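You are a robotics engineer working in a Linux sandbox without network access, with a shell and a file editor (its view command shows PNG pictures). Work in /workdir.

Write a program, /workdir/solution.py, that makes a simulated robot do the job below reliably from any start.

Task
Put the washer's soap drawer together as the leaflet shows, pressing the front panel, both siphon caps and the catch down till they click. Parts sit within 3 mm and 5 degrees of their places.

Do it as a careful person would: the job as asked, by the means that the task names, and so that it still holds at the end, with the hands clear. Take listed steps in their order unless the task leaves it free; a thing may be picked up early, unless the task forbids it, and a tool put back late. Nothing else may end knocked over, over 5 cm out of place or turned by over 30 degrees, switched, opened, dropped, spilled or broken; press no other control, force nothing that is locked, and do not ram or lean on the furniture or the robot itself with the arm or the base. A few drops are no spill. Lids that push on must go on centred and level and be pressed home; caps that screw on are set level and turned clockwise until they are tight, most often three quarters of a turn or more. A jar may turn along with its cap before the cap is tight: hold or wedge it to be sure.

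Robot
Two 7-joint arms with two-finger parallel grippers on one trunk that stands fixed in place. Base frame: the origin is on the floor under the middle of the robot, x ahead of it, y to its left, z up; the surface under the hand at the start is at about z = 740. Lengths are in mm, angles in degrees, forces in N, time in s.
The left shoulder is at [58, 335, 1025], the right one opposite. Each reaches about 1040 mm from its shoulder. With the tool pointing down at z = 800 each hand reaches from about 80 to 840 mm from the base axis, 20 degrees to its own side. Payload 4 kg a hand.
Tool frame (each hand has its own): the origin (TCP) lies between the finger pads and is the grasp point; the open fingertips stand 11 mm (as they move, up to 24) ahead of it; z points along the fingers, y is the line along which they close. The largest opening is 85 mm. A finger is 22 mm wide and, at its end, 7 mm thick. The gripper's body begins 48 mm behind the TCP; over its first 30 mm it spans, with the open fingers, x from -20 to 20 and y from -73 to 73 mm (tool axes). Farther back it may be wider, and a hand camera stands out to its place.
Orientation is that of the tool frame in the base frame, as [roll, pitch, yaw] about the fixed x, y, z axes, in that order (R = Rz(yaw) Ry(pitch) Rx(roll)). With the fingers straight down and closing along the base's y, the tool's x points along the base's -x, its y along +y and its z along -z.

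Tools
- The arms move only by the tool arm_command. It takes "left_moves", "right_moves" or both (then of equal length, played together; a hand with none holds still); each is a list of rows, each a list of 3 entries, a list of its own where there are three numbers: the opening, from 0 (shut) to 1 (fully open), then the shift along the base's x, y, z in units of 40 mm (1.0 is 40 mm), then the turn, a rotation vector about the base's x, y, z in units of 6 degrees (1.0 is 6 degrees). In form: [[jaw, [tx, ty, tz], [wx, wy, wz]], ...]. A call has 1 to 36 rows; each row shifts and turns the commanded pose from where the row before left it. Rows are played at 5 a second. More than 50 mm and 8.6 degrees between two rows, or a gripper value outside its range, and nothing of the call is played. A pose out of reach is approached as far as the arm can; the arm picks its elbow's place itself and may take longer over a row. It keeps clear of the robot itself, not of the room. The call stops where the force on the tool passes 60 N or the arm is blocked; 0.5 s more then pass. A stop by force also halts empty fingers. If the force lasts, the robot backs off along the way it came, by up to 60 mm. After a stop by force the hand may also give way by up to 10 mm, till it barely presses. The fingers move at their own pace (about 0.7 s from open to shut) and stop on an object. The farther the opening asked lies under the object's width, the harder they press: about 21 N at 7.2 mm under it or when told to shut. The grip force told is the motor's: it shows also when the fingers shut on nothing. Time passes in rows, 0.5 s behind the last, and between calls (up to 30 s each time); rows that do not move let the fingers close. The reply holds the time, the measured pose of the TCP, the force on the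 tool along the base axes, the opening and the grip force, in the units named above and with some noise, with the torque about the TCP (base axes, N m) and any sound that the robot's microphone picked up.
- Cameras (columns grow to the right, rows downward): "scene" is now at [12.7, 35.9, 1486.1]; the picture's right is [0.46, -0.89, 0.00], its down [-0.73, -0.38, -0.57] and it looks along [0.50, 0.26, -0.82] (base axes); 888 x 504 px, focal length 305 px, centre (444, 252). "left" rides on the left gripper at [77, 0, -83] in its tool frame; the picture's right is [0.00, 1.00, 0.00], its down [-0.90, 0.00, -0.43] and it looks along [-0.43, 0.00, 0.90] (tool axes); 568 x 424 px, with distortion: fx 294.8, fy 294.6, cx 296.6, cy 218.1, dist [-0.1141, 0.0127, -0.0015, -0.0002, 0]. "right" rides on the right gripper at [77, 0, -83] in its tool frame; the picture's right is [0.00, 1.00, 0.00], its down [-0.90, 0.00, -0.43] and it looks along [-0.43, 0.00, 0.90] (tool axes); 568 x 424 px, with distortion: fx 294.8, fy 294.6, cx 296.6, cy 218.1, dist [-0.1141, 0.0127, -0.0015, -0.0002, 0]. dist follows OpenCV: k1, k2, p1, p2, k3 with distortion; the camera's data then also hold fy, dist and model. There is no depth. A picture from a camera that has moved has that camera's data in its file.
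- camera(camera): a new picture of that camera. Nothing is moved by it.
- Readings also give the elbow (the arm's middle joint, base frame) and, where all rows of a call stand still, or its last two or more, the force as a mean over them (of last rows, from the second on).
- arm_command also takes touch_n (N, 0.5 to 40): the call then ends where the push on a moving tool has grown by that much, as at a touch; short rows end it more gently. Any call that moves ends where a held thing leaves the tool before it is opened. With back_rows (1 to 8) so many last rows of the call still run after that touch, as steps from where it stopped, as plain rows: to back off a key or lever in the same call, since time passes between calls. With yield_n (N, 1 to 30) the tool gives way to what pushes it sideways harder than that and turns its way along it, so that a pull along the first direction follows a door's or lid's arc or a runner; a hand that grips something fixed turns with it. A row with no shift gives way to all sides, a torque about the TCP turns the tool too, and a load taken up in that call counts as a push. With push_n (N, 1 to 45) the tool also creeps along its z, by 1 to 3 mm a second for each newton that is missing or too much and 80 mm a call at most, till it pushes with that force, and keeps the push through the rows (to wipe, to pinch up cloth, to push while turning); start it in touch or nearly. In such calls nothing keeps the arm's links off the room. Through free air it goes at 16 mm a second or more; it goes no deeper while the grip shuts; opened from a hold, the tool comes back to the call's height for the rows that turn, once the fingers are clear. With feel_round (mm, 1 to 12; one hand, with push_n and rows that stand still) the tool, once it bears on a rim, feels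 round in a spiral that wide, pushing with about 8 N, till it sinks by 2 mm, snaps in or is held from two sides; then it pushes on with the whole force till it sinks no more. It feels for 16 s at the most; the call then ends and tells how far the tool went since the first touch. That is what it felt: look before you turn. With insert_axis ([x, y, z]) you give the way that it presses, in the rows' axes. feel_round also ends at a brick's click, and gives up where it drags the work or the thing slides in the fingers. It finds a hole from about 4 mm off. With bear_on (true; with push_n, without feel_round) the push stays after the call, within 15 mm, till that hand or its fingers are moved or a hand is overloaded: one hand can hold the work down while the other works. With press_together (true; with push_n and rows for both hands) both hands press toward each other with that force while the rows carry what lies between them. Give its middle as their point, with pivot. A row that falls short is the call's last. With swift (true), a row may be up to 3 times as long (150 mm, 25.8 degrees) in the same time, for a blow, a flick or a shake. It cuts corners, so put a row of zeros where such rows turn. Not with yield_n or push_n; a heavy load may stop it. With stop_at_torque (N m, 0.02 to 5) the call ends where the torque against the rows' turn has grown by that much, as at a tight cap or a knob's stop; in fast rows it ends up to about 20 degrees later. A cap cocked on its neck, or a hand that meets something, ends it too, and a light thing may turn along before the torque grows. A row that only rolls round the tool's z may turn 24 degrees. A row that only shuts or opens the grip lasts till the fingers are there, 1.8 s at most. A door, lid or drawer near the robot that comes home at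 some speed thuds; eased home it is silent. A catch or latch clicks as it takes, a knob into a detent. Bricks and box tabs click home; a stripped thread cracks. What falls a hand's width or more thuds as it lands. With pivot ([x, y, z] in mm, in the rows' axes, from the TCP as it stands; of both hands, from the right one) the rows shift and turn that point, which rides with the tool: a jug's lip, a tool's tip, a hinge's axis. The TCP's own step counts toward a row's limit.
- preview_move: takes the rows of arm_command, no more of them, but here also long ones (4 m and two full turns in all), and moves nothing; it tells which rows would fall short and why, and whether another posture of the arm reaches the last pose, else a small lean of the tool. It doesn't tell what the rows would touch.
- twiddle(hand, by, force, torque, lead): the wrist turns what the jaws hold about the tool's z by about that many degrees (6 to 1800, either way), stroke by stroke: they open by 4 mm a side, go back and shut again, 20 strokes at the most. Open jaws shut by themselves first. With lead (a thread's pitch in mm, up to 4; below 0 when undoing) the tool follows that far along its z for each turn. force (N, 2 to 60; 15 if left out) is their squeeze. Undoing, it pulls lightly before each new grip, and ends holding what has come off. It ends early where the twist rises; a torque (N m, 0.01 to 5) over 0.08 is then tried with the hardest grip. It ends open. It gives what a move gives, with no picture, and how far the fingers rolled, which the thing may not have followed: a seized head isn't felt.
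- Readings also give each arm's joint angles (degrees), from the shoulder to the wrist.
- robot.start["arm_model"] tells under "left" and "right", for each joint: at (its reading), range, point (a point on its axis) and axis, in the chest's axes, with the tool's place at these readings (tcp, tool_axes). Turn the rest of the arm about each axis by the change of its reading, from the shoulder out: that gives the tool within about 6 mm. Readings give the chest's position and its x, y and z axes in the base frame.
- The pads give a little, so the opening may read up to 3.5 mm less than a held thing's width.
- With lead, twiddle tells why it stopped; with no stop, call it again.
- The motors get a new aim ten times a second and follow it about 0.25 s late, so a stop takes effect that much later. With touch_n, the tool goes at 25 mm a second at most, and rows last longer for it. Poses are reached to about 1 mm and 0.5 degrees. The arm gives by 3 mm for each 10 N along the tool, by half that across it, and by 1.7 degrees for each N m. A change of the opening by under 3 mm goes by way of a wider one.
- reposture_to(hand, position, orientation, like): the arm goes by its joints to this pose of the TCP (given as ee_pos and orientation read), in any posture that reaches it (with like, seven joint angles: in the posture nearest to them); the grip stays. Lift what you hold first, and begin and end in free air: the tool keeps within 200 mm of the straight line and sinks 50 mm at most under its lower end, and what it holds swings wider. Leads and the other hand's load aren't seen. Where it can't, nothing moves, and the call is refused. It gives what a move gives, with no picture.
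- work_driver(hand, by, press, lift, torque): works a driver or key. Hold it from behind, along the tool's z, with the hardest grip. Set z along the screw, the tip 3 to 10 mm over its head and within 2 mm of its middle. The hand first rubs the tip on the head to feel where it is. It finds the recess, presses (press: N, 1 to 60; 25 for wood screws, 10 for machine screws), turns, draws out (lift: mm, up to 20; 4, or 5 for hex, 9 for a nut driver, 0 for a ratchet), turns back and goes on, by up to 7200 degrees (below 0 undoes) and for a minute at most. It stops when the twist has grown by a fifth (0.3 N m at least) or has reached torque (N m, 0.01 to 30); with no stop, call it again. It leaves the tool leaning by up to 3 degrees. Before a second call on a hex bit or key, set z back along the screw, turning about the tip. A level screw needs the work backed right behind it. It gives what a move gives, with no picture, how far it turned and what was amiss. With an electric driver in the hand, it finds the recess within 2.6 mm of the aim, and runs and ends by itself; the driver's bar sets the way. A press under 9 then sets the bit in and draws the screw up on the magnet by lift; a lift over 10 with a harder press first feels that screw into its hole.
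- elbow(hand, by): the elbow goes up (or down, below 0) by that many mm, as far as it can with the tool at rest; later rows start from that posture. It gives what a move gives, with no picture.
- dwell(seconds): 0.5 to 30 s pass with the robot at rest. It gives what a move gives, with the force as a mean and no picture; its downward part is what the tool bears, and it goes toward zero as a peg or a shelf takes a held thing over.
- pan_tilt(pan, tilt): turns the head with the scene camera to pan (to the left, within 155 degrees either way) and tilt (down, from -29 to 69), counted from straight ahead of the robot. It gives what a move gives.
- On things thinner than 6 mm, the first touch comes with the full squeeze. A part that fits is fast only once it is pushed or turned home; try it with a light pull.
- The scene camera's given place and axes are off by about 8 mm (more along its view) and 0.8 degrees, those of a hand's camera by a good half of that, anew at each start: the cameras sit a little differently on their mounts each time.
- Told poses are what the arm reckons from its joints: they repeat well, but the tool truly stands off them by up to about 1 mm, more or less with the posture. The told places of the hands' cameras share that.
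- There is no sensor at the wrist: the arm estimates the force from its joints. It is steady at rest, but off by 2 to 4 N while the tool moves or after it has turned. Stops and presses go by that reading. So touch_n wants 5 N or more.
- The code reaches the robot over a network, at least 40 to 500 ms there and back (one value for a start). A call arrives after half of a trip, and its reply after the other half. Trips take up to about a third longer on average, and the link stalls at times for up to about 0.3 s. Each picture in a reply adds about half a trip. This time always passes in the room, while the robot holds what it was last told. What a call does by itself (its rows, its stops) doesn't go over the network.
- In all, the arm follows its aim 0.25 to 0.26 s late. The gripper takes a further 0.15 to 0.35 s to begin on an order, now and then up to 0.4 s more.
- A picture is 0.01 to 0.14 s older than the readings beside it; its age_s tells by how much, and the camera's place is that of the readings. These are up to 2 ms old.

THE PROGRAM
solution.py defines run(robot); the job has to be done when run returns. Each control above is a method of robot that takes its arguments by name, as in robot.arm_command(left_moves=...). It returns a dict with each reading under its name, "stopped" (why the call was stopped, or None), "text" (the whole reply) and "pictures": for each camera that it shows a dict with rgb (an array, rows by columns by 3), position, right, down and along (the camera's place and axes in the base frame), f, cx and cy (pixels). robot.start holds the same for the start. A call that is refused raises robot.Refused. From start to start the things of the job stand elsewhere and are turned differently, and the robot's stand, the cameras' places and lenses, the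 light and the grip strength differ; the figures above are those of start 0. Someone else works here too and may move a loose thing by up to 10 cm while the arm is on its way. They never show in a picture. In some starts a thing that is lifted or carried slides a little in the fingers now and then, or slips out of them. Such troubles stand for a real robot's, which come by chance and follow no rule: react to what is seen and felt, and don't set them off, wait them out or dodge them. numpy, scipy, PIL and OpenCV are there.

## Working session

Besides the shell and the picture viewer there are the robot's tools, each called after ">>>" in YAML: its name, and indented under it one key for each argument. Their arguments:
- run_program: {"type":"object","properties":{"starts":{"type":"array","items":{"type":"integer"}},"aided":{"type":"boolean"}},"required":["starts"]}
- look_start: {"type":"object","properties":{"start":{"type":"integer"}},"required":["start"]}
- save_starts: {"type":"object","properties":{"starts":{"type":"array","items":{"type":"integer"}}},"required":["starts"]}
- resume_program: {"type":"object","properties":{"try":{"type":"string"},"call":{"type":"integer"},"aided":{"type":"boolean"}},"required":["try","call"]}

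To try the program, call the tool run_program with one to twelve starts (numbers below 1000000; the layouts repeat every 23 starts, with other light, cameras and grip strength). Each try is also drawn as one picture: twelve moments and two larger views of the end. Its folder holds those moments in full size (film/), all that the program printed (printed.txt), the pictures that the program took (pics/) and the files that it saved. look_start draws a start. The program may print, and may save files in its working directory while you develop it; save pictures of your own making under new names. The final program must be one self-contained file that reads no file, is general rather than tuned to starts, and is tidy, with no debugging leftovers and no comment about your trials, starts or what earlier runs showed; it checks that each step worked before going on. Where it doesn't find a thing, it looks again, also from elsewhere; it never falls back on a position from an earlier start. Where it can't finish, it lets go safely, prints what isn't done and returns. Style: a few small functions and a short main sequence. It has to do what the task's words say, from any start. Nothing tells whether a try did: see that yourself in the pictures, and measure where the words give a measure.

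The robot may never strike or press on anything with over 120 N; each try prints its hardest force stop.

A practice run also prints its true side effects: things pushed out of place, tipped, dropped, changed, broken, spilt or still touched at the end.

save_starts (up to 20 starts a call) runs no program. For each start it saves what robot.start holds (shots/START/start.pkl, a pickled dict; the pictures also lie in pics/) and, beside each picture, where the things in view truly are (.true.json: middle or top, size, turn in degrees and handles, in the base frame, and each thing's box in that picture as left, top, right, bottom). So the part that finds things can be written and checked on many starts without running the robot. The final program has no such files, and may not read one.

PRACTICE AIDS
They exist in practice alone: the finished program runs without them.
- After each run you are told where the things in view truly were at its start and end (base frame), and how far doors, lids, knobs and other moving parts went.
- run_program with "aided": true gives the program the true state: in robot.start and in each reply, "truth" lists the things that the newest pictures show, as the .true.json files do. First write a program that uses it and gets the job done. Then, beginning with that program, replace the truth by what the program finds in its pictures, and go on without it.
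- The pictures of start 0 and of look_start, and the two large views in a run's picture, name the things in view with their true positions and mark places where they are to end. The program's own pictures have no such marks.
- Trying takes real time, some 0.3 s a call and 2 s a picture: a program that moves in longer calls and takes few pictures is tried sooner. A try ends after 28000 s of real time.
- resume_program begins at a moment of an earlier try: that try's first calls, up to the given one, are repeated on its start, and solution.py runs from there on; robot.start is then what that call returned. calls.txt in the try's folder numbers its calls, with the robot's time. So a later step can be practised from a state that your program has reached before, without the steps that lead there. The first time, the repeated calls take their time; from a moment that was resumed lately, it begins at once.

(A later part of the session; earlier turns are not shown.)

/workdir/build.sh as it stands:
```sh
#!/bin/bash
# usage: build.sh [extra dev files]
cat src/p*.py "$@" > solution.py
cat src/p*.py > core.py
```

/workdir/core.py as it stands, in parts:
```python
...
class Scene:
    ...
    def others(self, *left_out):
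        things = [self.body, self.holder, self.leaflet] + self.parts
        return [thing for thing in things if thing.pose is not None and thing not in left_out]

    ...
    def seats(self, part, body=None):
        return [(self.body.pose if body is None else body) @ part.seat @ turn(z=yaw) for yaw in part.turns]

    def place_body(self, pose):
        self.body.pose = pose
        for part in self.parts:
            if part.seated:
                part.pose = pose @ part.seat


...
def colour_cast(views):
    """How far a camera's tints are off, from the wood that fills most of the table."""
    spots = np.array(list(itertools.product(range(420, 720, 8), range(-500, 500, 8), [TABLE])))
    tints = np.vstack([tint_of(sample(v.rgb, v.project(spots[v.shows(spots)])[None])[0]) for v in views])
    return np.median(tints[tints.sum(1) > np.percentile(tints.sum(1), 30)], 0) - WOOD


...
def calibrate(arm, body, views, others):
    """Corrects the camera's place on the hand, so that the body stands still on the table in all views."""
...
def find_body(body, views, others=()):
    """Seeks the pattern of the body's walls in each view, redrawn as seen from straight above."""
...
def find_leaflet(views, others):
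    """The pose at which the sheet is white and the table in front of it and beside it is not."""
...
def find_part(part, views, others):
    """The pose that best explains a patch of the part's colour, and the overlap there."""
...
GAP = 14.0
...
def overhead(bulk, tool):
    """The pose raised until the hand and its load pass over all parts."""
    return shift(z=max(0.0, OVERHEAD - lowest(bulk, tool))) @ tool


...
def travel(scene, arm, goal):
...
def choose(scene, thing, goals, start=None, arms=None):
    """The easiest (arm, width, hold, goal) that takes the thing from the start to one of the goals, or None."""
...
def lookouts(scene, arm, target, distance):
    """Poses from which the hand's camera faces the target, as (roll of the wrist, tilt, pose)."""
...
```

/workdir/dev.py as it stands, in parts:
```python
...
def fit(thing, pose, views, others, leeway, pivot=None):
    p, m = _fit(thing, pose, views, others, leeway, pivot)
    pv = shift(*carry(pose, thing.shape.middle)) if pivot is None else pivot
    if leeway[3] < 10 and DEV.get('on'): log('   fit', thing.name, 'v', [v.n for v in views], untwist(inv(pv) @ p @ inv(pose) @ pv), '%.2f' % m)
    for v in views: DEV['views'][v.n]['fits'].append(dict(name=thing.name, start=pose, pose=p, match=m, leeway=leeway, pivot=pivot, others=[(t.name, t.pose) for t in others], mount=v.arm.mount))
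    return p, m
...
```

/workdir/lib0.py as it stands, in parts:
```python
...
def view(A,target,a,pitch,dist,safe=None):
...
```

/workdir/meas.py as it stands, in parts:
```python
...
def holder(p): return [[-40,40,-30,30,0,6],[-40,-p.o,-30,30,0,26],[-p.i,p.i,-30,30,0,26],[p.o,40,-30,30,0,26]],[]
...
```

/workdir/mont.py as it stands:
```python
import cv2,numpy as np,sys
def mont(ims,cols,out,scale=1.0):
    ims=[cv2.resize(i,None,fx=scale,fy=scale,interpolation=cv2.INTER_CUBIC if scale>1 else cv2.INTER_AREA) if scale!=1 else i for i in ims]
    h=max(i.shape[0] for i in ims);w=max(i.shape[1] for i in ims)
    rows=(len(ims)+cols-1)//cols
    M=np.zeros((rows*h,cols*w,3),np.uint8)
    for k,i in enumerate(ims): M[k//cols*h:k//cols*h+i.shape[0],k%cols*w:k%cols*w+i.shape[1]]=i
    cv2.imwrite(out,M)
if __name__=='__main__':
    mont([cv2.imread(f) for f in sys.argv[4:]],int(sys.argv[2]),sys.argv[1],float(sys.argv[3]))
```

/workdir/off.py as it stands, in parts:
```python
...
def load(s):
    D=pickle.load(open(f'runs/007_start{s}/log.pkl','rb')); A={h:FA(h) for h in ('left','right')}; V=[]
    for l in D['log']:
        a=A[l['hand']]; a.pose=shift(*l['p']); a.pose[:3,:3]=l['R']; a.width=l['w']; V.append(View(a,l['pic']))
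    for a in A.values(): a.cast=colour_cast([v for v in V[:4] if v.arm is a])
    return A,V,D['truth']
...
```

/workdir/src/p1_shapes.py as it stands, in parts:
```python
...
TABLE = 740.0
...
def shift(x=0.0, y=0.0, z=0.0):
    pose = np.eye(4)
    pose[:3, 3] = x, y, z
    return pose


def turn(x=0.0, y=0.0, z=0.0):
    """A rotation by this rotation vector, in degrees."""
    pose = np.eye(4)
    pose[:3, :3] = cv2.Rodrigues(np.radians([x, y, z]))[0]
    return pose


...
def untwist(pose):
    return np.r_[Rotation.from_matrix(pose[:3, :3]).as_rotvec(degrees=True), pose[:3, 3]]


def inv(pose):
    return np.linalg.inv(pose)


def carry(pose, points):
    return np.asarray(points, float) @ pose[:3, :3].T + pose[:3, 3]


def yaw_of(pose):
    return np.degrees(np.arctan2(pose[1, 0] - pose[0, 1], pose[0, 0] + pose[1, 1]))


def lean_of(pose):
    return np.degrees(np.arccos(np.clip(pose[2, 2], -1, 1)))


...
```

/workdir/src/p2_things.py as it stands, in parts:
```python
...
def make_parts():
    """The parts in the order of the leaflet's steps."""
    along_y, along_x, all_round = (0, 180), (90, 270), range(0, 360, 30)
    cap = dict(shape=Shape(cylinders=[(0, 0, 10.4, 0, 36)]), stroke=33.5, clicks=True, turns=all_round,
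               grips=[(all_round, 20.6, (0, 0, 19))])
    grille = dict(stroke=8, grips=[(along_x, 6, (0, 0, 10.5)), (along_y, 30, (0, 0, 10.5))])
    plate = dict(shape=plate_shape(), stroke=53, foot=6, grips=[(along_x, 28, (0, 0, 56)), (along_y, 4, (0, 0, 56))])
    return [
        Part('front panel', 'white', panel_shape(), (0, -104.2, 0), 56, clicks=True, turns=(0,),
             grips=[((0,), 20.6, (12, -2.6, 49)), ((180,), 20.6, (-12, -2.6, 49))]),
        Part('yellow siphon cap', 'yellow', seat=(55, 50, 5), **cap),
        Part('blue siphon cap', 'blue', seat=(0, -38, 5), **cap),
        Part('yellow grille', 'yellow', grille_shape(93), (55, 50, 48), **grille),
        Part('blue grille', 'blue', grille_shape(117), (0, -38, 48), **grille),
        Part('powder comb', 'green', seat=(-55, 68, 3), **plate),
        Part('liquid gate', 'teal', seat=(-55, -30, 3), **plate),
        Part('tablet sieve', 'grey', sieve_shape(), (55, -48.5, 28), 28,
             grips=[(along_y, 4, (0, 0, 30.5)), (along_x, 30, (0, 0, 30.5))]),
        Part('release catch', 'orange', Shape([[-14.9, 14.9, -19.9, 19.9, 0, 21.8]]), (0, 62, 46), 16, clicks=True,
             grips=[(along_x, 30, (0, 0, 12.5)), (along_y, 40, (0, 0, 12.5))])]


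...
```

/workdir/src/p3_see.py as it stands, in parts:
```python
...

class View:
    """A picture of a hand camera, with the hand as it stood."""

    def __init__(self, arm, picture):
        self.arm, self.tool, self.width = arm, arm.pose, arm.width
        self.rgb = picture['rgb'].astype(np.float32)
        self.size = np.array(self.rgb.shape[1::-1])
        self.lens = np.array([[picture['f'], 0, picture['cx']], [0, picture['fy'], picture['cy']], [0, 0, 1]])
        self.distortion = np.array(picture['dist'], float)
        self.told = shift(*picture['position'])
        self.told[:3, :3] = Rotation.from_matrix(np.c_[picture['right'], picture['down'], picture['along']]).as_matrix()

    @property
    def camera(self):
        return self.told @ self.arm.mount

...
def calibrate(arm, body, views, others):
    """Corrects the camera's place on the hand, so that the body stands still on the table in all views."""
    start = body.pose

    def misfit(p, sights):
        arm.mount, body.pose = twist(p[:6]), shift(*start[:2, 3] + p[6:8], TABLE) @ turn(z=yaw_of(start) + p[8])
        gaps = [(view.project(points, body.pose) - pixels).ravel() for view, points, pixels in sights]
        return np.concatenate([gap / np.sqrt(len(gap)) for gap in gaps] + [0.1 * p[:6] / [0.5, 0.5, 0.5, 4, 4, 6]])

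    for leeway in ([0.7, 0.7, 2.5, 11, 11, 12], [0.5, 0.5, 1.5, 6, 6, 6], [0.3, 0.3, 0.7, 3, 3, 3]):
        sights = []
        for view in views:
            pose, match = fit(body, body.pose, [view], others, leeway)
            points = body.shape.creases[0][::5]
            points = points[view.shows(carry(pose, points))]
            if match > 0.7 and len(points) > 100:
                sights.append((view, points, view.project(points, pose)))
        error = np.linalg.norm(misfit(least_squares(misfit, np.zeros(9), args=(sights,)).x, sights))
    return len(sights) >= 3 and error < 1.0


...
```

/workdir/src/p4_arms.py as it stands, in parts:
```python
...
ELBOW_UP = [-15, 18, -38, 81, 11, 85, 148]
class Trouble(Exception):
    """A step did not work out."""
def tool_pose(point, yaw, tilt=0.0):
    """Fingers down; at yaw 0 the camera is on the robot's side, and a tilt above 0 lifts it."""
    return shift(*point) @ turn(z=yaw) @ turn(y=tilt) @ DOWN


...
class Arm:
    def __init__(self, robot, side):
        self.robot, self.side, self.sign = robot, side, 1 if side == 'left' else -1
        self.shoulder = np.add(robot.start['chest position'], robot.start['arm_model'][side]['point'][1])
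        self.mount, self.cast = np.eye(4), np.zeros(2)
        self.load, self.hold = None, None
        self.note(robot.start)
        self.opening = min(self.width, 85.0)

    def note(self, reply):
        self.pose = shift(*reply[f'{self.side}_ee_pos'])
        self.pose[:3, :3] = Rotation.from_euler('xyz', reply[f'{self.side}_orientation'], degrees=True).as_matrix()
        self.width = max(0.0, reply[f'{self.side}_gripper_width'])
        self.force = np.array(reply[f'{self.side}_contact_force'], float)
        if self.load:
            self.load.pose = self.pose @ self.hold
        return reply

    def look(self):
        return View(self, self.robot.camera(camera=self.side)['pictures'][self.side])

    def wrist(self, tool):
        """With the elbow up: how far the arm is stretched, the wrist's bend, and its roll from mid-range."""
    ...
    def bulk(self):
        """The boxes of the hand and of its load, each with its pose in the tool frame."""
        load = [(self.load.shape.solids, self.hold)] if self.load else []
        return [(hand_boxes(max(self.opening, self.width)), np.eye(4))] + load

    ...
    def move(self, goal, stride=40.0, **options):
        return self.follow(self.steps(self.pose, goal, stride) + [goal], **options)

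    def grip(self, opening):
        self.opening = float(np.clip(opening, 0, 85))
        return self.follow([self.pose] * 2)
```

```bash
cd /workdir; cat src/p6_steps.py dev.py vw.py
```

```text
# ---------------------------------------------------------------- looking round

def level(pose, z=TABLE):
    return shift(*pose[:2, 3], z) @ turn(z=yaw_of(pose))


def park(scene, arm):
    rest = tool_pose((400, 520 * arm.sign, 1020), 75 * arm.sign)
    if np.linalg.norm((arm.pose - rest)[:3, 3]) > 20:
        travel(scene, arm, rest)


def take_turn(scene, arm):
    """Gets the other arm out of the way."""
    for other in scene.arms:
        if other is not arm:
            park(scene, other)


def look_at(scene, arm, target, distance, roll=None):
    """A view of the target, with the wrist rolled about so far or as it is now."""
    roll = arm.wrist(arm.pose)[2] if roll is None else roll
    poses = sorted(lookouts(scene, arm, target, distance), key=lambda way: abs(way[0] - roll) + 2 * abs(way[1] - 12))
    if not poses:
        raise Trouble(f'the {arm.side} camera cannot get there')
    take_turn(scene, arm)
    travel(scene, arm, poses[0][2])
    return arm.look()


def overview(scene):
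    """Views of the near and the far half of the table from both hands."""
    views = []
    for arm in scene.arms:
        near = tool_pose((470, 250 * arm.sign, 1090), 10 * arm.sign)
        angles = Rotation.from_matrix(near[:3, :3]).as_euler('xyz', degrees=True)
        arm.note(scene.robot.reposture_to(hand=arm.side, position=near[:3, 3].tolist(), orientation=angles.tolist(),
                                          like=ELBOW_UP))
        arm.opening = 85.0
        for pose in (near, tool_pose((690, 240 * arm.sign, 1080), 5 * arm.sign, -8)):
            travel(scene, arm, pose)
            views.append(arm.look())
        arm.cast = colour_cast(views[-2:])
    return views


def survey(scene):
    body, views = scene.body, overview(scene)
    body.pose, match = find_body(body, views)
    scene.leaflet.pose = find_leaflet(views, [body])
    for arm in scene.arms[::-1]:
        close = [look_at(scene, arm, carry(body.pose, [0, 0, 40]), 260, roll * arm.sign) for roll in (140, 50, -40)]
        if not calibrate(arm, body, close + [view for view in views if view.arm is arm], [scene.leaflet]):
            raise Trouble('calibration')
    scene.leaflet.pose = find_leaflet(views, [body])
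    for part in sorted(scene.parts, key=lambda part: -part.shape.radius):
        pose, score = find_part(part, views, scene.others(part))
        if score > 0.6:
            part.pose = pose
    comb, gate = [part.pose for part in scene.parts if part.foot]
    scene.holder.pose = shift(*(comb + gate)[:2, 3] / 2, TABLE) @ turn(z=yaw_of(comb) + 90)


# ---------------------------------------------------------------- picking and placing

def measure_hold(scene, arm, view):
    part, pads = arm.load, view.tool @ shift(z=15)
    pose, match = fit(part, part.pose, [view], [], [0.4, 1.5, 0.6, 1.5, 1.2, 0.4], pads)
    arm.hold, part.pose = inv(view.tool) @ pose, pose
    return match


def pick_up(scene, part, arm, width, hold):
    take_turn(scene, arm)
    arm.opening = width + GAP
    travel(scene, arm, overhead(arm.bulk(), shift(z=35) @ part.pose @ inv(hold)))
    lean = 1.5 if part.foot else 0.05
    part.pose, match = fit(part, part.pose, [arm.look()], scene.others(part), [lean, lean, 7, 6, 6, 0.2])
    if match < 0.55:
        raise Trouble('not there')
    tool = part.pose @ inv(hold)
    arm.move(shift(z=25) @ tool)
    arm.move(tool, 4, touch_n=10)
    arm.grip(0)
    view = arm.look()
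    part.pose, match = fit(part, part.pose, [view], scene.others(part), [1, 1, 2, 1.5, 1.5, 0.3])
    arm.load, arm.hold = part, inv(arm.pose) @ part.pose
    arm.move(shift(z=35) @ arm.pose, 10)
    measure_hold(scene, arm, arm.look())


def line_up(scene, arm, seat, height):
    body = scene.body
    view = arm.look()
    measure_hold(scene, arm, view)
    pose, match = fit(body, level(body.pose), [view], scene.others(body), [0.15, 0.15, 1.5, 3, 3, 1])
    if match < 0.6:
        raise Trouble('body not there')
    scene.place_body(pose)
    return pose @ seat @ shift(z=height) @ inv(arm.hold)


def insert(scene, arm, goal):
    part = arm.load
    seat = inv(scene.body.pose) @ goal
    travel(scene, arm, overhead(arm.bulk(), goal @ inv(arm.hold)))
    for height in (8, 5, 3):
        arm.move(line_up(scene, arm, seat, part.stroke + height), 8)
    home = line_up(scene, arm, seat, 0)
    note('above', arm, home)
    arm.move(shift(z=part.stroke - 5) @ home, 1, touch_n=6)
    note('entry', arm, home)
    arm.move(shift(z=-1.5) @ home, 1.5, touch_n=8)
    note('down', arm, home)
    line_up(scene, arm, seat, 0)
    if part.clicks:
        for force in (10, 10, 10, 10):
            reply = arm.move(shift(z=-8) @ arm.pose, 0.7, touch_n=force)
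            note('press', arm, home)
            if 'click' in reply['text']:
                break
        line_up(scene, arm, seat, 0)
    width = arm.width
    arm.load = None
    arm.grip(width + GAP)
    arm.move(shift(z=50) @ arm.pose, 10)
    part.seated = True
    scene.place_body(scene.body.pose)
    pose, match = fit(part, part.pose, [arm.look()], scene.others(part), [3, 3, 2, 2, 2, 6])


def run(robot):
    scene = Scene(robot)
    survey(scene)
    for part in scene.parts:
        arm, width, hold, goal = choose(scene, part, scene.seats(part))
        pick_up(scene, part, arm, width, hold)
        insert(scene, arm, goal)
    for arm in scene.arms:
        park(scene, arm)


# ================= dev hooks
import pickle, re, time, traceback
np.set_printoptions(precision=1, suppress=True, linewidth=200)
LOG = open('log.txt', 'w')
DEV = dict(n=0, views=[], scene=None, t=0)
def log(*a): print('%6.1f' % DEV['t'], *a, file=LOG, flush=True)
def note(tag, arm, home):
    log('  ', tag, untwist(inv(home) @ arm.pose), 'F', arm.force, 'w', arm.width)
_note = Arm.note
def _n(self, reply):
    r = _note(self, reply); DEV['t'] = reply.get('t', 0); self.q = reply[f'{self.side}_joint angles']
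    tx = reply.get('text', '') or ''
    extra = [l for l in tx.split('\n') if re.search('sound|heard|click|thud|short|reach', l, re.I)]
    if reply.get('stopped') or extra: log('   >', self.side, (reply.get('stopped') or '')[:110], '|', ' '.join(extra)[:300])
    if abs(self.q[6]) > 172 or abs(self.q[5]) > 114 or self.q[2] > 40: log('   joints', self.side, self.q)
    return r
Arm.note = _n
_look = Arm.look
def _l(self):
    v = _look(self); v.n = DEV['n']; DEV['n'] += 1
    DEV['views'].append(dict(side=self.side, tool=v.tool, width=v.width, told=v.told, lens=v.lens, dist=v.distortion, mount=self.mount, cast=self.cast, fits=[]))
    cv2.imwrite('v%03d.png' % v.n, np.uint8(v.rgb[:, :, ::-1]))
    return v
Arm.look = _l
_fit = fit
def fit(thing, pose, views, others, leeway, pivot=None):
    p, m = _fit(thing, pose, views, others, leeway, pivot)
    pv = shift(*carry(pose, thing.shape.middle)) if pivot is None else pivot
    if leeway[3] < 10 and DEV.get('on'): log('   fit', thing.name, 'v', [v.n for v in views], untwist(inv(pv) @ p @ inv(pose) @ pv), '%.2f' % m)
    for v in views: DEV['views'][v.n]['fits'].append(dict(name=thing.name, start=pose, pose=p, match=m, leeway=leeway, pivot=pivot, others=[(t.name, t.pose) for t in others], mount=v.arm.mount))
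    return p, m
def _wrap(name, show):
    f = globals()[name]
    def g(*a, **k):
        try: r = f(*a, **k)
        except Trouble as e:
            if not hasattr(e, 'told'): log('TROUBLE in', name, e); e.told = 1
            raise
        show(r, *a, **k); return r
    globals()[name] = g
def xyz(p): return None if p is None else np.r_[p[:3, 3], yaw_of(p), lean_of(p)]
_wrap('calibrate', lambda r, arm, body, *a: log('cal', arm.side, r, untwist(arm.mount), xyz(body.pose)))
_wrap('find_part', lambda r, p, *a: log('find', p.name, xyz(r[0]), '%.2f' % r[1]))
_wrap('find_body', lambda r, p, *a: log('find body', xyz(r[0]), '%.2f' % r[1]))
_wrap('find_leaflet', lambda r, *a: log('leaflet', xyz(r)))
_wrap('survey', lambda r, *a: DEV.update(on=1))
_pick = pick_up
def pick_up(scene, part, arm, width, hold):
    log('PICK', part.name, arm.side, width, 'tilt %.0f' % lean_of(part.pose @ inv(hold) @ DOWN), xyz(part.pose))
    r = _pick(scene, part, arm, width, hold); log('  held', arm.width, untwist(inv(hold) @ arm.hold) if arm.load else None); return r
_run = run
def run(robot):
    try: _run(robot)
    except Exception: log(traceback.format_exc()); print(traceback.format_exc()[-400:])
    pickle.dump(DEV['views'], open('views.pkl', 'wb')); log('END cpu', round(time.process_time()))
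"""usage: vw.py RUNDIR scale cols crop(x0,y0,x1,y1|-) n..."""
from off import *
import sys,glob
class R: start=pickle.load(open('shots/0/start.pkl','rb'))
SC=Scene(R); TH={t.name:t for t in SC.parts+[SC.body,SC.holder,SC.leaflet]}
import copy
def rundir(r): return glob.glob(f'runs/*{r}*')[0] if not r.startswith('runs') else r
def getview(r,n,cache={}):
    r=rundir(r)
    if r not in cache: cache[r]=pickle.load(open(r+'/views.pkl','rb'))
    d=cache[r][n]; v=View.__new__(View); a=FA(d['side']); a.mount=d['fits'][-1]['mount'] if d['fits'] else d['mount']; a.cast=d['cast']
    v.arm=a; v.tool=d['tool']; v.width=d['width']; v.told=d['told']; v.lens=d['lens']; v.distortion=d['dist']; v.n=n
    v.rgb=cv2.imread(r+'/v%03d.png'%n)[:,:,::-1].astype(np.float32); v.size=np.array(v.rgb.shape[1::-1]); v.fits=d['fits']
    return v
def oth(f):
    o=[]
    for n,p in f['others']: t=copy.copy(TH[n]); t.pose=p; o.append(t)
    return o
if __name__=='__main__':
    r=sys.argv[1]; sc=float(sys.argv[2]); ims=[]
    for n in sys.argv[5:]:
        v=getview(r,int(n.rstrip('r'))); im=draw(v,[],sc)
        if not n.endswith('r'):
            for f in {f['name']:f for f in v.fits}.values(): im=draw(v,[(TH[f['name']].shape,f['pose'],(255,0,255) if 'body' in f['name'] else (0,0,255))],sc,oth(f),im)
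        if sys.argv[4]!='-': x0,y0,x1,y1=(int(float(k)*sc) for k in sys.argv[4].split(',')); im=im[y0:y1,x0:x1].copy()
        cv2.putText(im,n,(4,16),0,.6,(0,255,0),2); ims.append(im)
    mont(ims,int(sys.argv[3]),'v/a.png')
```

```bash
cd /workdir; cat off.py t6.py; ls runs; ls runs/011*| head -20; sed -n 1,60p runs/011*/log.txt | cut -c1-170
```

```text
"""offline helpers"""
import pickle,subprocess,time
subprocess.run('cat src/p*.py > core.py',shell=True)
from core import *
from mont import mont
np.set_printoptions(precision=2,suppress=True,linewidth=200)
STARTS=(1,2,3,4,5,6,7,8,9,11,13,21)
class FA:
    def __init__(s,n): s.side=n; s.mount=np.eye(4); s.cast=np.zeros(2)
def load(s):
    D=pickle.load(open(f'runs/007_start{s}/log.pkl','rb')); A={h:FA(h) for h in ('left','right')}; V=[]
    for l in D['log']:
        a=A[l['hand']]; a.pose=shift(*l['p']); a.pose[:3,:3]=l['R']; a.width=l['w']; V.append(View(a,l['pic']))
    for a in A.values(): a.cast=colour_cast([v for v in V[:4] if v.arm is a])
    return A,V,D['truth']
def tpose(t): return shift(*t['centre'][:2],t['foot_top_z'][0])@turn(z=t['yaw'])
def draw(v,items,sc=2,others=(),im=None):
    """items: (shape,pose,colour)"""
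    if im is None: im=cv2.resize(np.uint8(v.rgb[:,:,::-1]),None,fx=sc,fy=sc,interpolation=cv2.INTER_CUBIC)
    for sh,pose,c in items:
        X,_,_=sh.edges(carry(inv(pose),v.camera[:3,3])); X=carry(pose,X); X=X[v.shows(X,others)]
        for q in v.project(X): cv2.circle(im,tuple(np.round(((q+.5)*sc-.5)*16).astype(int)),10,c,-1,cv2.LINE_AA,4)
    return im
from off import *
import json,glob,sys
class R: start=pickle.load(open('shots/0/start.pkl','rb'))
TN={'front panel':'drawer front panel','drawer body':'soap drawer body','holder':'small pine holder'}
LEAF={1:(917,68,-107),2:(851,58,-94),3:(782,89,-87),4:(863,161,-93),5:(896,163,-89),6:(853,125,-75),7:(906,101,-83),8:(880,97,-79),9:(857,27,-85),11:(852,-10,-101),13:(835,150,-96),21:(859,-112,-100)}
def scene_of(s):
    T={}
    for f in glob.glob(f'shots/{s}/pics/*.true.json'):
        j=json.load(open(f))
        for t in (j if isinstance(j,list) else j.get('things',[])): T[t['name']]=t
    if s in STARTS: T.update(pickle.load(open(f'runs/007_start{s}/log.pkl','rb'))['truth'])
    sc=Scene(R)
    for t in sc.parts+[sc.body,sc.holder]:
        n=TN.get(t.name,t.name)
        if n in T: t.pose=tpose(T[n])
    b=sc.body.pose[:2,3]; L=LEAF.get(s,(max(b[0]+190,850),b[1],-90)); sc.leaflet.pose=shift(L[0],L[1],TABLE)@turn(z=L[2])
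    return sc
if __name__=='__main__':
  for s in range(23):
    sc=scene_of(s); o=''; t0=time.time()
    for p in sc.parts:
        if p.pose is None: o+='  ?    '; continue
        c=choose(sc,p,sc.seats(p))
        if c: o+=' %s%02d/%02d '%(c[0].side[0],round(lean_of(p.pose@inv(c[2])@DOWN)),c[1])
        else:
            can=lambda P:''.join(a.side[0] for a in sc.arms if any(choose(sc,p,[q],start=q,arms=[a]) for q in P))
            o+=' X%-2s/%-2s '%(can([p.pose]),can(sc.seats(p)[:1]))
        p.seated=True; sc.place_body(sc.body.pose)
    print('%2d'%s,o,round(time.time()-t0,1))
003_start0
004_start0
005_start14
006_start14
007_start1
007_start11
007_start13
007_start2
007_start21
007_start3
007_start4
007_start5
007_start6
007_start7
007_start8
007_start9
008_start14
009_start14
010_start14
011_start14
calls.txt
film
film.png
log.txt
pics
printed.txt
solution.py
v000.png
v001.png
v002.png
v003.png
v004.png
v005.png
v006.png
v007.png
v008.png
v009.png
v010.png
v011.png
v012.png
  12.4 find body [ 594.8  -29.7  739.3 -177.8    0.5] 0.95
  12.4 leaflet [759.5 -77.2 740.  -86.6   0. ]
  33.8 cal right True [-0.3  0.4 -0.3  3.   1.6  3.9] [ 586.5  -25.5  740.  -177.7    0. ]
  54.2 cal left True [ 0.5  0.5  0.1  1.  -2.8 -5.9] [ 586.   -25.6  740.  -177.7    0. ]
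  54.2 leaflet [756.5 -68.9 740.  -87.7   0. ]
  54.2 find front panel [ 563.9  256.9  740.  -161.2    0. ] 0.91
  54.2 find blue grille [405.4  -0.1 740.   58.5   0. ] 0.91
  54.2 find tablet sieve [ 517.8 -398.4  740.   169.8    0. ] 0.94
  54.2 find yellow grille [ 550.5 -225.4  740.   132.7    0. ] 0.85
  54.2 find powder comb [ 687.5 -334.1  746.    64.8    0. ] 0.87
  54.2 find liquid gate [ 652.6 -315.6  746.    64.9    0. ] 0.87
  54.2 find release catch [440.  117.  740.   72.5   0. ] 0.83
  54.2 find yellow siphon cap [ 643.3 -234.5  740.     0.6    0. ] 0.91
  54.2 find blue siphon cap [596.4 109.  740.    4.3   0. ] 0.89
  54.2 PICK front panel left 20.6 tilt 0 [ 563.9  256.9  740.  -161.2    0. ]
  62.1    fit front panel v [10] [-0.  -0.  -0.1  6.2  2.   0.2] 0.80
  67.5    fit front panel v [11] [-1.1 -0.   0.1 -0.9  1.   0.1] 0.80
  69.4    fit front panel v [12] [-0.4  0.8  0.1  0.3  0.3 -0.3] 0.71
  69.4   held 20.8 [ 1.9  0.3 -0.  -0.6  1.1  0.8]
  72.4    fit front panel v [13] [-0.3  0.4  0.2 -0.  -0.7 -0.2] 0.80
  72.4    fit drawer body v [13] [ 0.2 -0.1 -0.   0.1 -0.3 -0.2] 0.83
  74.5    fit front panel v [14] [-0.2  0.4 -0.  -0.   0.5 -0.2] 0.83
  74.5    fit drawer body v [14] [ 0.1 -0.1  0.1 -0.   0.   0.1] 0.76
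  76.0    fit front panel v [15] [ 0.  -0.1 -0.1 -0.1  0.2 -0.1] 0.80
  76.0    fit drawer body v [15] [ 0.1 -0.1 -0.  -0.  -0.1  0.1] 0.77
  77.5    fit front panel v [16] [ 0.  -0.3 -0.   0.2 -0.1 -0. ] 0.82
  77.5    fit drawer body v [16] [ 0.1 -0.1 -0.1 -0.3 -0.3 -0.3] 0.77
  77.5    above [  0.3  -0.5   0.1  -0.5  -3.1 -59.3] F [ 1.3 -0.3 -1.7] w 20.8
  80.8    entry [  0.2  -0.1   0.1  -0.6  -1.4 -50.7] F [-0.1  0.1 -1.2] w 20.8
  88.3    > left stopped in row 34 (left hand): the force on the tool changed by as much as was asked; the commanded pose now l | 
  88.3    down [-0.1  0.2 -0.  -0.2  0.4 -6.3] F [-0.3  0.3 -0.6] w 20.8
  88.3    fit front panel v [17] [-0.   0.5  0.1  0.1 -0.1 -0.1] 0.80
  88.3    fit drawer body v [17] [ 0.1 -0.   0.3 -1.   0.2  0.6] 0.69
  91.3    > left stopped in row 10 (left hand): the force on the tool changed by as much as was asked; the commanded pose now l | 
  91.3    press [-0.1  0.2 -0.  -0.1  0.5 -6.2] F [ 0.  -0.1  0.2] w 20.8
  94.0    > left stopped in row 10 (left hand): the force on the tool changed by as much as was asked; the commanded pose now l | 
  94.0    press [-0.1  0.2 -0.  -0.1  0.5 -6.2] F [-0.2 -0.1  0.6] w 20.8
  96.7    > left stopped in row 10 (left hand): the force on the tool changed by as much as was asked; the commanded pose now l | 
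  96.7    press [-0.1  0.2 -0.  -0.1  0.5 -6.1] F [-0.3  0.   0.7] w 20.8
  99.4    > left stopped in row 10 (left hand): the force on the tool changed by as much as was asked; the commanded pose now l | 
  99.4    press [-0.1  0.2 -0.  -0.1  0.5 -6.1] F [-0.2 -0.2  0.6] w 20.8
  99.4    fit front panel v [18] [-0.1 -0.1 -0.1 -0.1  0.2 -0.2] 0.80
  99.4    fit drawer body v [18] [ 0.1 -0.  -0.  -0.1 -0.1  0.6] 0.68
 103.1    fit front panel v [19] [-0.5 -1.1 -0.   0.  -0.2  2.4] 0.94
 103.1 PICK yellow siphon cap right 20.6 tilt 0 [ 643.3 -234.5  740.     0.6    0. ]
 113.3    fit yellow siphon cap v [20] [ 0.  -0.  -0.  -0.4  0.3  0. ] 0.96
 118.6    fit yellow siphon cap v [21] [-0.  -0.3 -0.   0.9  0.5  0. ] 0.64
 120.5    fit yellow siphon cap v [22] [ 0.   0.6 -0.  -0.6 -0.1 -0.1] 0.73
 120.5   held 20.4 [-0.5 -0.6 -0.4  0.6  0.9  0.4]
 123.9    fit yellow siphon cap v [23] [-0.1 -0.8  0.   2.3 -1.   0.2] 0.77
 123.9    fit drawer body v [23] [-0.  -0.1  0.   0.1 -0.1 -0.1] 0.65
 126.4    fit yellow siphon cap v [24] [-0.1  0.1  0.   0.2  0.4 -0. ] 0.73
 126.4    fit drawer body v [24] [-0.  -0.1  0.   0.2 -0.1  0.1] 0.69
 127.9    fit yellow siphon cap v [25] [ 0.  -0.1 -0.  -0.3 -0.3 -0. ] 0.57
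 127.9    fit drawer body v [25] [-0.  -0.1 -0.1 -0.1  0.1  0.1] 0.69
 129.4    fit yellow siphon cap v [26] [-0.1 -0.3  0.   0.1  0.1 -0. ] 0.56
 129.4    fit drawer body v [26] [-0.  -0.1 -0.  -0.1  0.3 -0. ] 0.68
 129.4    above [  0.1  -0.2  -0.1   0.8   0.2 -36.4] F [0.6 0.  1.8] w 20.4
 132.2    entry [  0.1  -0.2   0.    0.1   0.2 -28.8] F [-0.5 -1.2 -0.1] w 20.4
 137.3    down [-0.   0.3  0.5  0.4 -0.  -4.1] F [-1.8 -1.3  6.9] w 20.4
```

```bash
cd /workdir; python3 - <<'E'
import re
def sub(f,a,b,n=1):
    s=open(f).read(); assert s.count(a)>=1,(f,a); open(f,'w').write(s.replace(a,b))
f='src/p2_things.py'
sub(f,'stroke=33.5','stroke=30.5'); sub(f,'(55, 50, 5)','(55, 50, 8)'); sub(f,'(0, -38, 5)','(0, -38, 8)')
sub(f,'(along_x, 28, (0, 0, 56))','(along_x, 25, (0, 0, 56))')
sub(f,"((0,), 20.6, (12, -2.6, 49)), ((180,), 20.6, (-12, -2.6, 49))","((0,), 20.6, (-12, -2.6, 49)), ((180,), 20.6, (12, -2.6, 49))")
sub(f,'[[-14.9, 14.9, -19.9, 19.9, 0, 21.8]]','[[-14.8, 14.8, -19.8, 19.8, 0, 21.6]]')
sub(f,'(0, -104.2, 0)','(0, -104.5, 0)')
f='src/p3_see.py'
sub(f,"self.arm, self.tool, self.width = arm, arm.pose, arm.width\n","self.arm, self.width = arm, arm.width\n")
sub(f,"""        self.told = shift(*picture['position'])
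        self.told[:3, :3] = Rotation.from_matrix(np.c_[picture['right'], picture['down'], picture['along']]).as_matrix()
""","""        self.told = camera_pose(picture)
        self.tool = self.told @ inv(arm.eye)
""")
sub(f,"class View:","""def camera_pose(picture):
    pose = shift(*picture['position'])
    pose[:3, :3] = Rotation.from_matrix(np.c_[picture['right'], picture['down'], picture['along']]).as_matrix()
    return pose


class View:""")
sub(f,"return len(sights) >= 3 and error < 1.0","return len(sights) >= 3 and error < 0.6 * np.sqrt(len(sights))")
f='src/p4_arms.py'
sub(f,"""        self.opening = min(self.width, 85.0)
""","""        self.opening = min(self.width, 85.0)
        self.eye = inv(self.pose) @ camera_pose(robot.start['pictures'][side])
""")
sub(f,"""        return View(self, self.robot.camera(camera=self.side)['pictures'][self.side])
""","""        view = View(self, self.robot.camera(camera=self.side)['pictures'][self.side])
        self.pose = view.tool
        return view
""")
sub('off.py',"a.width=l['w'];","a.width=l['w']; a.eye=inv(a.pose)@camera_pose(l['pic']);")
E
python3 - <<'E'
from off import *
for s in (0,1,2,3,5,8,17):
    st=pickle.load(open(f'shots/{s}/start.pkl','rb'))
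    class R: start=st
    for side in ('left','right'): print(s,side,untwist(Arm(R,side).eye), st['pictures'][side]['right'])
E
python3 t6.py; grep -h "stopped\|heard" runs/011*/log.txt | cut -c1-250 | sort -k4 | uniq -f3 | head
```

```text
0 left [-20.05 -19.99  88.4   77.5   -0.5  -83.  ] [0. 1. 0.]
0 right [-20.09 -20.01  88.44  77.7   -0.73 -83.4 ] [-0.  1.  0.]
1 left [-19.99 -20.08  88.42  76.45  -1.45 -83.17] [0. 1. 0.]
1 right [-19.95 -20.05  88.43  76.7   -1.17 -83.6 ] [-0.  1.  0.]
2 left [-19.97 -20.01  88.46  77.45  -0.45 -83.24] [0. 1. 0.]
2 right [-20.06 -20.02  88.4   77.9   -1.04 -83.3 ] [0. 1. 0.]
3 left [-19.99 -20.03  88.39  76.05  -0.9  -83.33] [ 0.  1. -0.]
3 right [-19.99 -20.12  88.38  76.3   -0.89 -83.4 ] [0. 1. 0.]
5 left [-19.94 -20.12  88.3   77.56   1.06 -83.24] [ 0.  1. -0.]
5 right [-19.93 -20.06  88.35  77.56   1.26 -83.74] [ 0.  1. -0.]
8 left [-19.96 -19.95  88.34  76.16   0.54 -82.73] [-0.  1.  0.]
8 right [-20.07 -19.97  88.35  76.05   0.51 -83.47] [0. 1. 0.]
17 left [-19.91 -19.92  88.37  76.36   0.87 -82.93] [ 0.  1. -0.]
17 right [-19.89 -19.94  88.38  76.16   0.77 -83.13] [ 0.  1. -0.]
 0  l00/20  l16/20  l00/20  r00/06  l00/06  r16/25  r00/25  r00/04  l00/40  1.1
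 1  l00/20  l24/20  l00/20  l00/06  l00/06  r24/25  r40/25  l00/04  l08/40  0.7
 2  l00/20  Xlr/l   l08/20  r48/06  l00/06  l08/25  r00/25  l08/04  l00/30  1.2
 3  l08/20  r00/20  l00/20  l00/06  l00/06  r00/25  r00/25  r08/30  l00/30  1.3
 4  l08/20  l16/20  l08/20  r00/06  l00/06  l00/25  l00/25  l00/04  l16/40  1.3
 5  l00/20  l24/20  l00/20  l16/06  l16/30  r40/25  r16/25  r00/04  l08/30  0.9
 6  l00/20  r16/20  l00/20  r56/06  l00/06  r00/25  r08/25  r00/04  l00/30  0.9
 7  l00/20  r24/20  l00/20  l16/06  l00/06  r56/04  r24/25  l00/04  l16/30  1.2
 8  Xl /    r24/20  l08/20  l00/06  l08/06  r00/25  l08/25  r32/30  l00/30  0.9
 9  l00/20  r00/20  l08/20  r08/06  r00/30  r16/25  r16/25  r00/04  l16/30  0.9
10  l16/20  l08/20  l08/20  r16/30  r00/06  r16/25  r08/25  r08/04  l00/30  1.3
11  l00/20  r00/20  l00/20  r00/06  r08/06  r00/25  r00/25  r00/04  l00/30  1.0
12  l00/20  r00/20  l00/20  r00/06  l00/06  r08/25  r16/04  r00/04  r00/30  1.1
13  l08/20  r16/20  l08/20  l08/06  l00/06  r24/25  r16/25  r00/30  l00/30  0.9
14  l00/20  r00/20  l08/20  r00/06  l00/06  r00/25  r00/25  r00/04  r00/30  1.4
15  Xl /lr  r00/20  l00/20  l00/06  l08/06  r00/25  r00/25  r08/30  l00/30  1.2
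16  l00/20  r16/20  l16/20  l08/30  l00/06  r00/25  r00/25  r08/04  l00/30  0.7
17  l00/20  r00/20  l00/20  r00/06  l00/06  r00/25  r08/25  r00/04  l00/30  1.2
18  Xl /    l16/20  l00/20  l00/06  l08/06  r00/25  r16/25  l24/30  l00/30  1.0
19  Xl /l   r08/20  l00/20  l00/06  l00/06  r24/25  r40/25  l00/04  l00/30  1.1
20  l00/20  l16/20  l00/20  l00/06  l00/30  l16/04  l16/04  l00/04  l00/30  1.2
21  Xlr/r   r00/20  r24/20  r00/06  r00/06  r00/25  r00/25  r16/04  l00/30  1.0
22  l08/20  r16/20  l00/20  r16/06  l00/06  r00/25  r00/25  r00/04  l00/30  1.2
  91.3    > left stopped in row 10 (left hand): the force on the tool changed by as much as was asked; the commanded pose now l | 
 145.3    > right stopped in row 10 (right hand): the force on the tool changed by as much as was asked; the commanded pose now  | 
 191.6    > left stopped in row 11 (left hand): the force on the tool changed by as much as was asked; the commanded pose now l | 
 188.7    > left stopped in row 11 (left hand): the force on the tool changed by as much as was asked; the commanded pose now l | heard: snap
 185.5    > left stopped in row 21 (left hand): the force on the tool changed by as much as was asked; the commanded pose now l | 
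  88.3    > left stopped in row 34 (left hand): the force on the tool changed by as much as was asked; the commanded pose now l | 
 142.7    > right stopped in row 9 (right hand): the force on the tool changed by as much as was asked; the commanded pose now l | 
 140.2    > right stopped in row 9 (right hand): the force on the tool changed by as much as was asked; the commanded pose now l | heard: snap
```

```bash
cd /workdir; cat > src/p6_steps.py <<'E'


# ---------------------------------------------------------------- looking round

def level(pose, z=TABLE):
    return shift(*pose[:2, 3], z) @ turn(z=yaw_of(pose))


def apart(thing, pose, other):
    """How far the thing's middle is shifted from one pose to the other, and by how many degrees it is turned."""
    angle = min(np.linalg.norm(untwist(inv(pose) @ other @ turn(z=yaw))[:3]) for yaw in thing.turns)
    if len(thing.turns) > 4:
        angle = lean_of(inv(pose) @ other)
    return np.linalg.norm(carry(pose, thing.shape.middle) - carry(other, thing.shape.middle)), angle


def park(scene, arm):
    rest = tool_pose((400, 520 * arm.sign, 1020), 75 * arm.sign)
    if np.linalg.norm((arm.pose - rest)[:3, 3]) > 20:
        travel(scene, arm, rest)


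def take_turn(scene, arm):
    """Gets the other arm out of the way."""
    for other in scene.arms:
        if other is not arm:
            park(scene, other)


def look_at(scene, arm, target, distance, roll=None):
    """A view of the target, with the wrist rolled about so far or as it is now."""
    roll = arm.wrist(arm.pose)[2] if roll is None else roll
    poses = sorted(lookouts(scene, arm, target, distance), key=lambda way: abs(way[0] - roll) + 2 * abs(way[1] - 12))
    if not poses:
        raise Trouble(f'the {arm.side} camera cannot get there')
    take_turn(scene, arm)
    travel(scene, arm, poses[0][2])
    return arm.look()


def get_ready(scene):
    """Brings both arms into the same posture, elbows up."""
    for arm in scene.arms:
        pose = tool_pose((470, 250 * arm.sign, 1090), 10 * arm.sign)
        angles = Rotation.from_matrix(pose[:3, :3]).as_euler('xyz', degrees=True)
        arm.note(scene.robot.reposture_to(hand=arm.side, position=pose[:3, 3].tolist(), orientation=angles.tolist(),
                                          like=ELBOW_UP))


def overview(scene):
    """Views of the near and the far half of the table from both hands."""
    views = []
    for arm in sorted(scene.arms, key=lambda arm: arm.sign * arm.pose[1, 3]):
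        arm.opening = 0.0 if arm.load else 85.0
        for x, z, tilt in ((470, 1090, 0), (690, 1080, -8)):
            travel(scene, arm, tool_pose((x, 245 * arm.sign, z), 8 * arm.sign, tilt))
            views.append(arm.look())
        arm.cast = colour_cast(views[-2:])
    return views


def locate_body(scene, views):
    pose, _ = find_body(scene.body, views)
    scene.place_body(pose)
    scene.leaflet.pose = find_leaflet(views, [scene.body])


def locate_parts(scene, views):
    loose = [part for part in scene.parts if not part.seated and all(arm.load is not part for arm in scene.arms)]
    for part in loose:
        part.pose = None
    for part in sorted(loose, key=lambda part: -part.shape.radius):
        pose, score = find_part(part, views, scene.others(part))
        if score > 0.6:
            part.pose, _ = fit(part, pose, views, scene.others(part), [0.05, 0.05, 3, 4, 4, 0.2])
    plates = [part.pose for part in loose if part.foot and part.pose is not None]
    if len(plates) == 2:
        scene.holder.pose = shift(*sum(plates)[:2, 3] / 2, TABLE) @ turn(z=yaw_of(plates[0]) + 90)


def survey(scene):
    views = overview(scene)
    locate_body(scene, views)
    for arm in scene.arms[::-1]:
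        if not arm.calibrated:
            middle = carry(scene.body.pose, [0, 0, 40])
            close = [look_at(scene, arm, middle, 260, roll * arm.sign) for roll in (140, 50, -40)]
            arm.calibrated = calibrate(arm, scene.body, close + [v for v in views if v.arm is arm], [scene.leaflet])
            if not arm.calibrated:
                raise Trouble('the drawer body was not seen clearly')
    scene.leaflet.pose = find_leaflet(views, [scene.body])
    locate_parts(scene, views)


# ---------------------------------------------------------------- picking up

def measure_hold(arm, view):
    """Finds how the part sits in the fingers; it is taken to sit as before unless it has clearly slid."""
    part, pads = arm.load, view.tool @ shift(z=15)
    pose, match = fit(part, view.tool @ arm.taken, [view], [], [0.5, 1.0, 0.6, 1.2, 1.0, 0.5], pads)
    slid, better = fit(part, pose, [view], [], [0.5, 10, 0.6, 6, 1.0, 8], pads)
    if better > match + 0.1:
        pose, match, arm.taken = slid, better, inv(view.tool) @ slid
    arm.hold, part.pose = inv(view.tool) @ pose, pose
    return match


def pick_up(scene, part, arm, width, hold):
    take_turn(scene, arm)
    arm.opening = width + GAP
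    travel(scene, arm, overhead(arm.bulk(), shift(z=35) @ part.pose @ inv(hold)))
    lean = 1.5 if part.foot else 0.05
    part.pose, match = fit(part, part.pose, [arm.look()], scene.others(part), [lean, lean, 5, 5, 5, 0.2])
    if match < 0.55:
        raise Trouble(f'the {part.name} is not where it was')
    tool = part.pose @ inv(hold)
    arm.move(shift(z=25) @ tool)
    if arm.move(tool, 4, touch_n=10)['stopped']:
        raise Trouble(f'the fingers met something at the {part.name}')
    arm.grip(0)
    if not -2.5 < arm.width - width < 2.5:
        raise Trouble(f'the fingers missed the {part.name}')
    hold = inv(arm.pose) @ part.pose
    arm.load, arm.hold = part, shift(y=-carry(hold, part.shape.middle)[1] + carry(hold, part.shape.middle)[1]) @ hold
    arm.taken = arm.hold
    arm.move(shift(z=35) @ arm.pose, 10)
    if measure_hold(arm, arm.look()) < 0.4:
        raise Trouble(f'the {part.name} is not seen in the fingers')


# ---------------------------------------------------------------- putting in

def line_up(scene, arm, seat):
    """Measures the part and the body in one picture; gives the tool's pose with the part in its seat."""
    body, view = scene.body, arm.look()
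    measure_hold(arm, view)
    pose, match = fit(body, level(body.pose), [view], scene.others(body), [0.15, 0.15, 1.5, 3, 3, 1])
    if match < 0.5:
        raise Trouble('the drawer body is not where it was')
    scene.place_body(pose)
    return pose @ seat @ inv(arm.hold)


def lower(scene, arm, seat):
    """Lowers the part into its seat; where it catches on the way, it is lifted and tried a little aside."""
    stroke = arm.load.stroke
    for aside in ((0, 0), (0, 0), (0, 0.8), (0, -0.8), (0.8, 0), (-0.8, 0)):
        for height in (5, 3):
            arm.move(shift(z=stroke + height) @ line_up(scene, arm, seat @ shift(*aside)), 8)
        home = line_up(scene, arm, seat @ shift(*aside))
        note('above', arm, home)
        if not arm.move(shift(z=stroke - 5) @ home, 1, touch_n=7)['stopped']:
            arm.move(shift(z=-4) @ home, 1.5, touch_n=8)
        note('down', arm, home)
        if (arm.pose - home)[2, 3] < (5 if arm.load.clicks else 2):
            return home
        arm.move(shift(z=stroke + 5 - (arm.pose - home)[2, 3]) @ arm.pose, 5)
    raise Trouble(f'the {arm.load.name} does not go in')


def press(arm, home):
    for force in (16, 28, 40):
        if not arm.clicked:
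            arm.move(shift(z=-4 - force / 2.5) @ arm.pose, 1, touch_n=force)
            note('press %d' % force, arm, home)
    return arm.clicked


def let_go(arm):
    arm.load = None
    arm.grip(arm.width + GAP)
    arm.move(shift(z=50) @ arm.pose, 10)


def insert(scene, arm, goal):
    part, seat = arm.load, inv(scene.body.pose) @ goal
    travel(scene, arm, overhead(arm.bulk(), goal @ inv(arm.hold)))
    arm.move(shift(z=part.stroke + 8) @ line_up(scene, arm, seat), 8)
    arm.clicked = False
    home = lower(scene, arm, seat)
    if part.clicks:
        press(arm, home)
    let_go(arm)
    part.seated = True
    view = arm.look()
    scene.place_body(fit(scene.body, scene.body.pose, [view], scene.others(scene.body), [0.15, 0.15, 1.5, 3, 3, 1])[0])
    pose, match = fit(part, part.pose, [view], scene.others(part), [3, 3, 2, 2, 2, 6])


def run(robot):
    scene = Scene(robot)
    get_ready(scene)
    survey(scene)
    for part in scene.parts:
        arm, width, hold, goal = choose(scene, part, scene.seats(part))
        pick_up(scene, part, arm, width, hold)
        insert(scene, arm, goal)
    for arm in scene.arms:
        park(scene, arm)
E
python3 - <<'E'
def sub(f,a,b,n=1):
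    s=open(f).read(); assert s.count(a)>=1,(f,a); open(f,'w').write(s.replace(a,b))
f='src/p4_arms.py'
sub(f,"self.mount, self.cast = np.eye(4), np.zeros(2)\n        self.load, self.hold = None, None\n","self.mount, self.cast, self.calibrated = np.eye(4), np.zeros(2), False\n        self.load, self.hold, self.taken, self.clicked = None, None, None, False\n")
sub(f,"        if self.load:\n            self.load.pose","        self.clicked |= any(sound in (reply.get('text') or '') for sound in ('snap', 'click'))\n        if self.load:\n            self.load.pose")
f='dev.py'
sub(f,"(reply.get('stopped') or '')[:110]","(reply.get('stopped') or '').replace('the force on the tool changed by as much as was asked; the commanded pose now','TOUCH@').split('@')[0][:130]")
E
./build.sh dev.py; python3 -c "import solution"; grep held runs/011*/log.txt
```

```text
  69.4   held 20.8 [ 1.9  0.3 -0.  -0.6  1.1  0.8]
 120.5   held 20.4 [-0.5 -0.6 -0.4  0.6  0.9  0.4]
 168.0   held 20.4 [ 0.7  0.2  0.1 -0.7 -0.4 -0.5]
 216.4   held 6.1 [1.3 1.  0.4 0.9 0.2 0.4]
 249.0   held 6.1 [ 0.2 -0.5  0.   0.7 -0.6  0.1]
    r = _pick(scene, part, arm, width, hold); log('  held', arm.width, untwist(inv(hold) @ arm.hold) if arm.load else None); return r
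```

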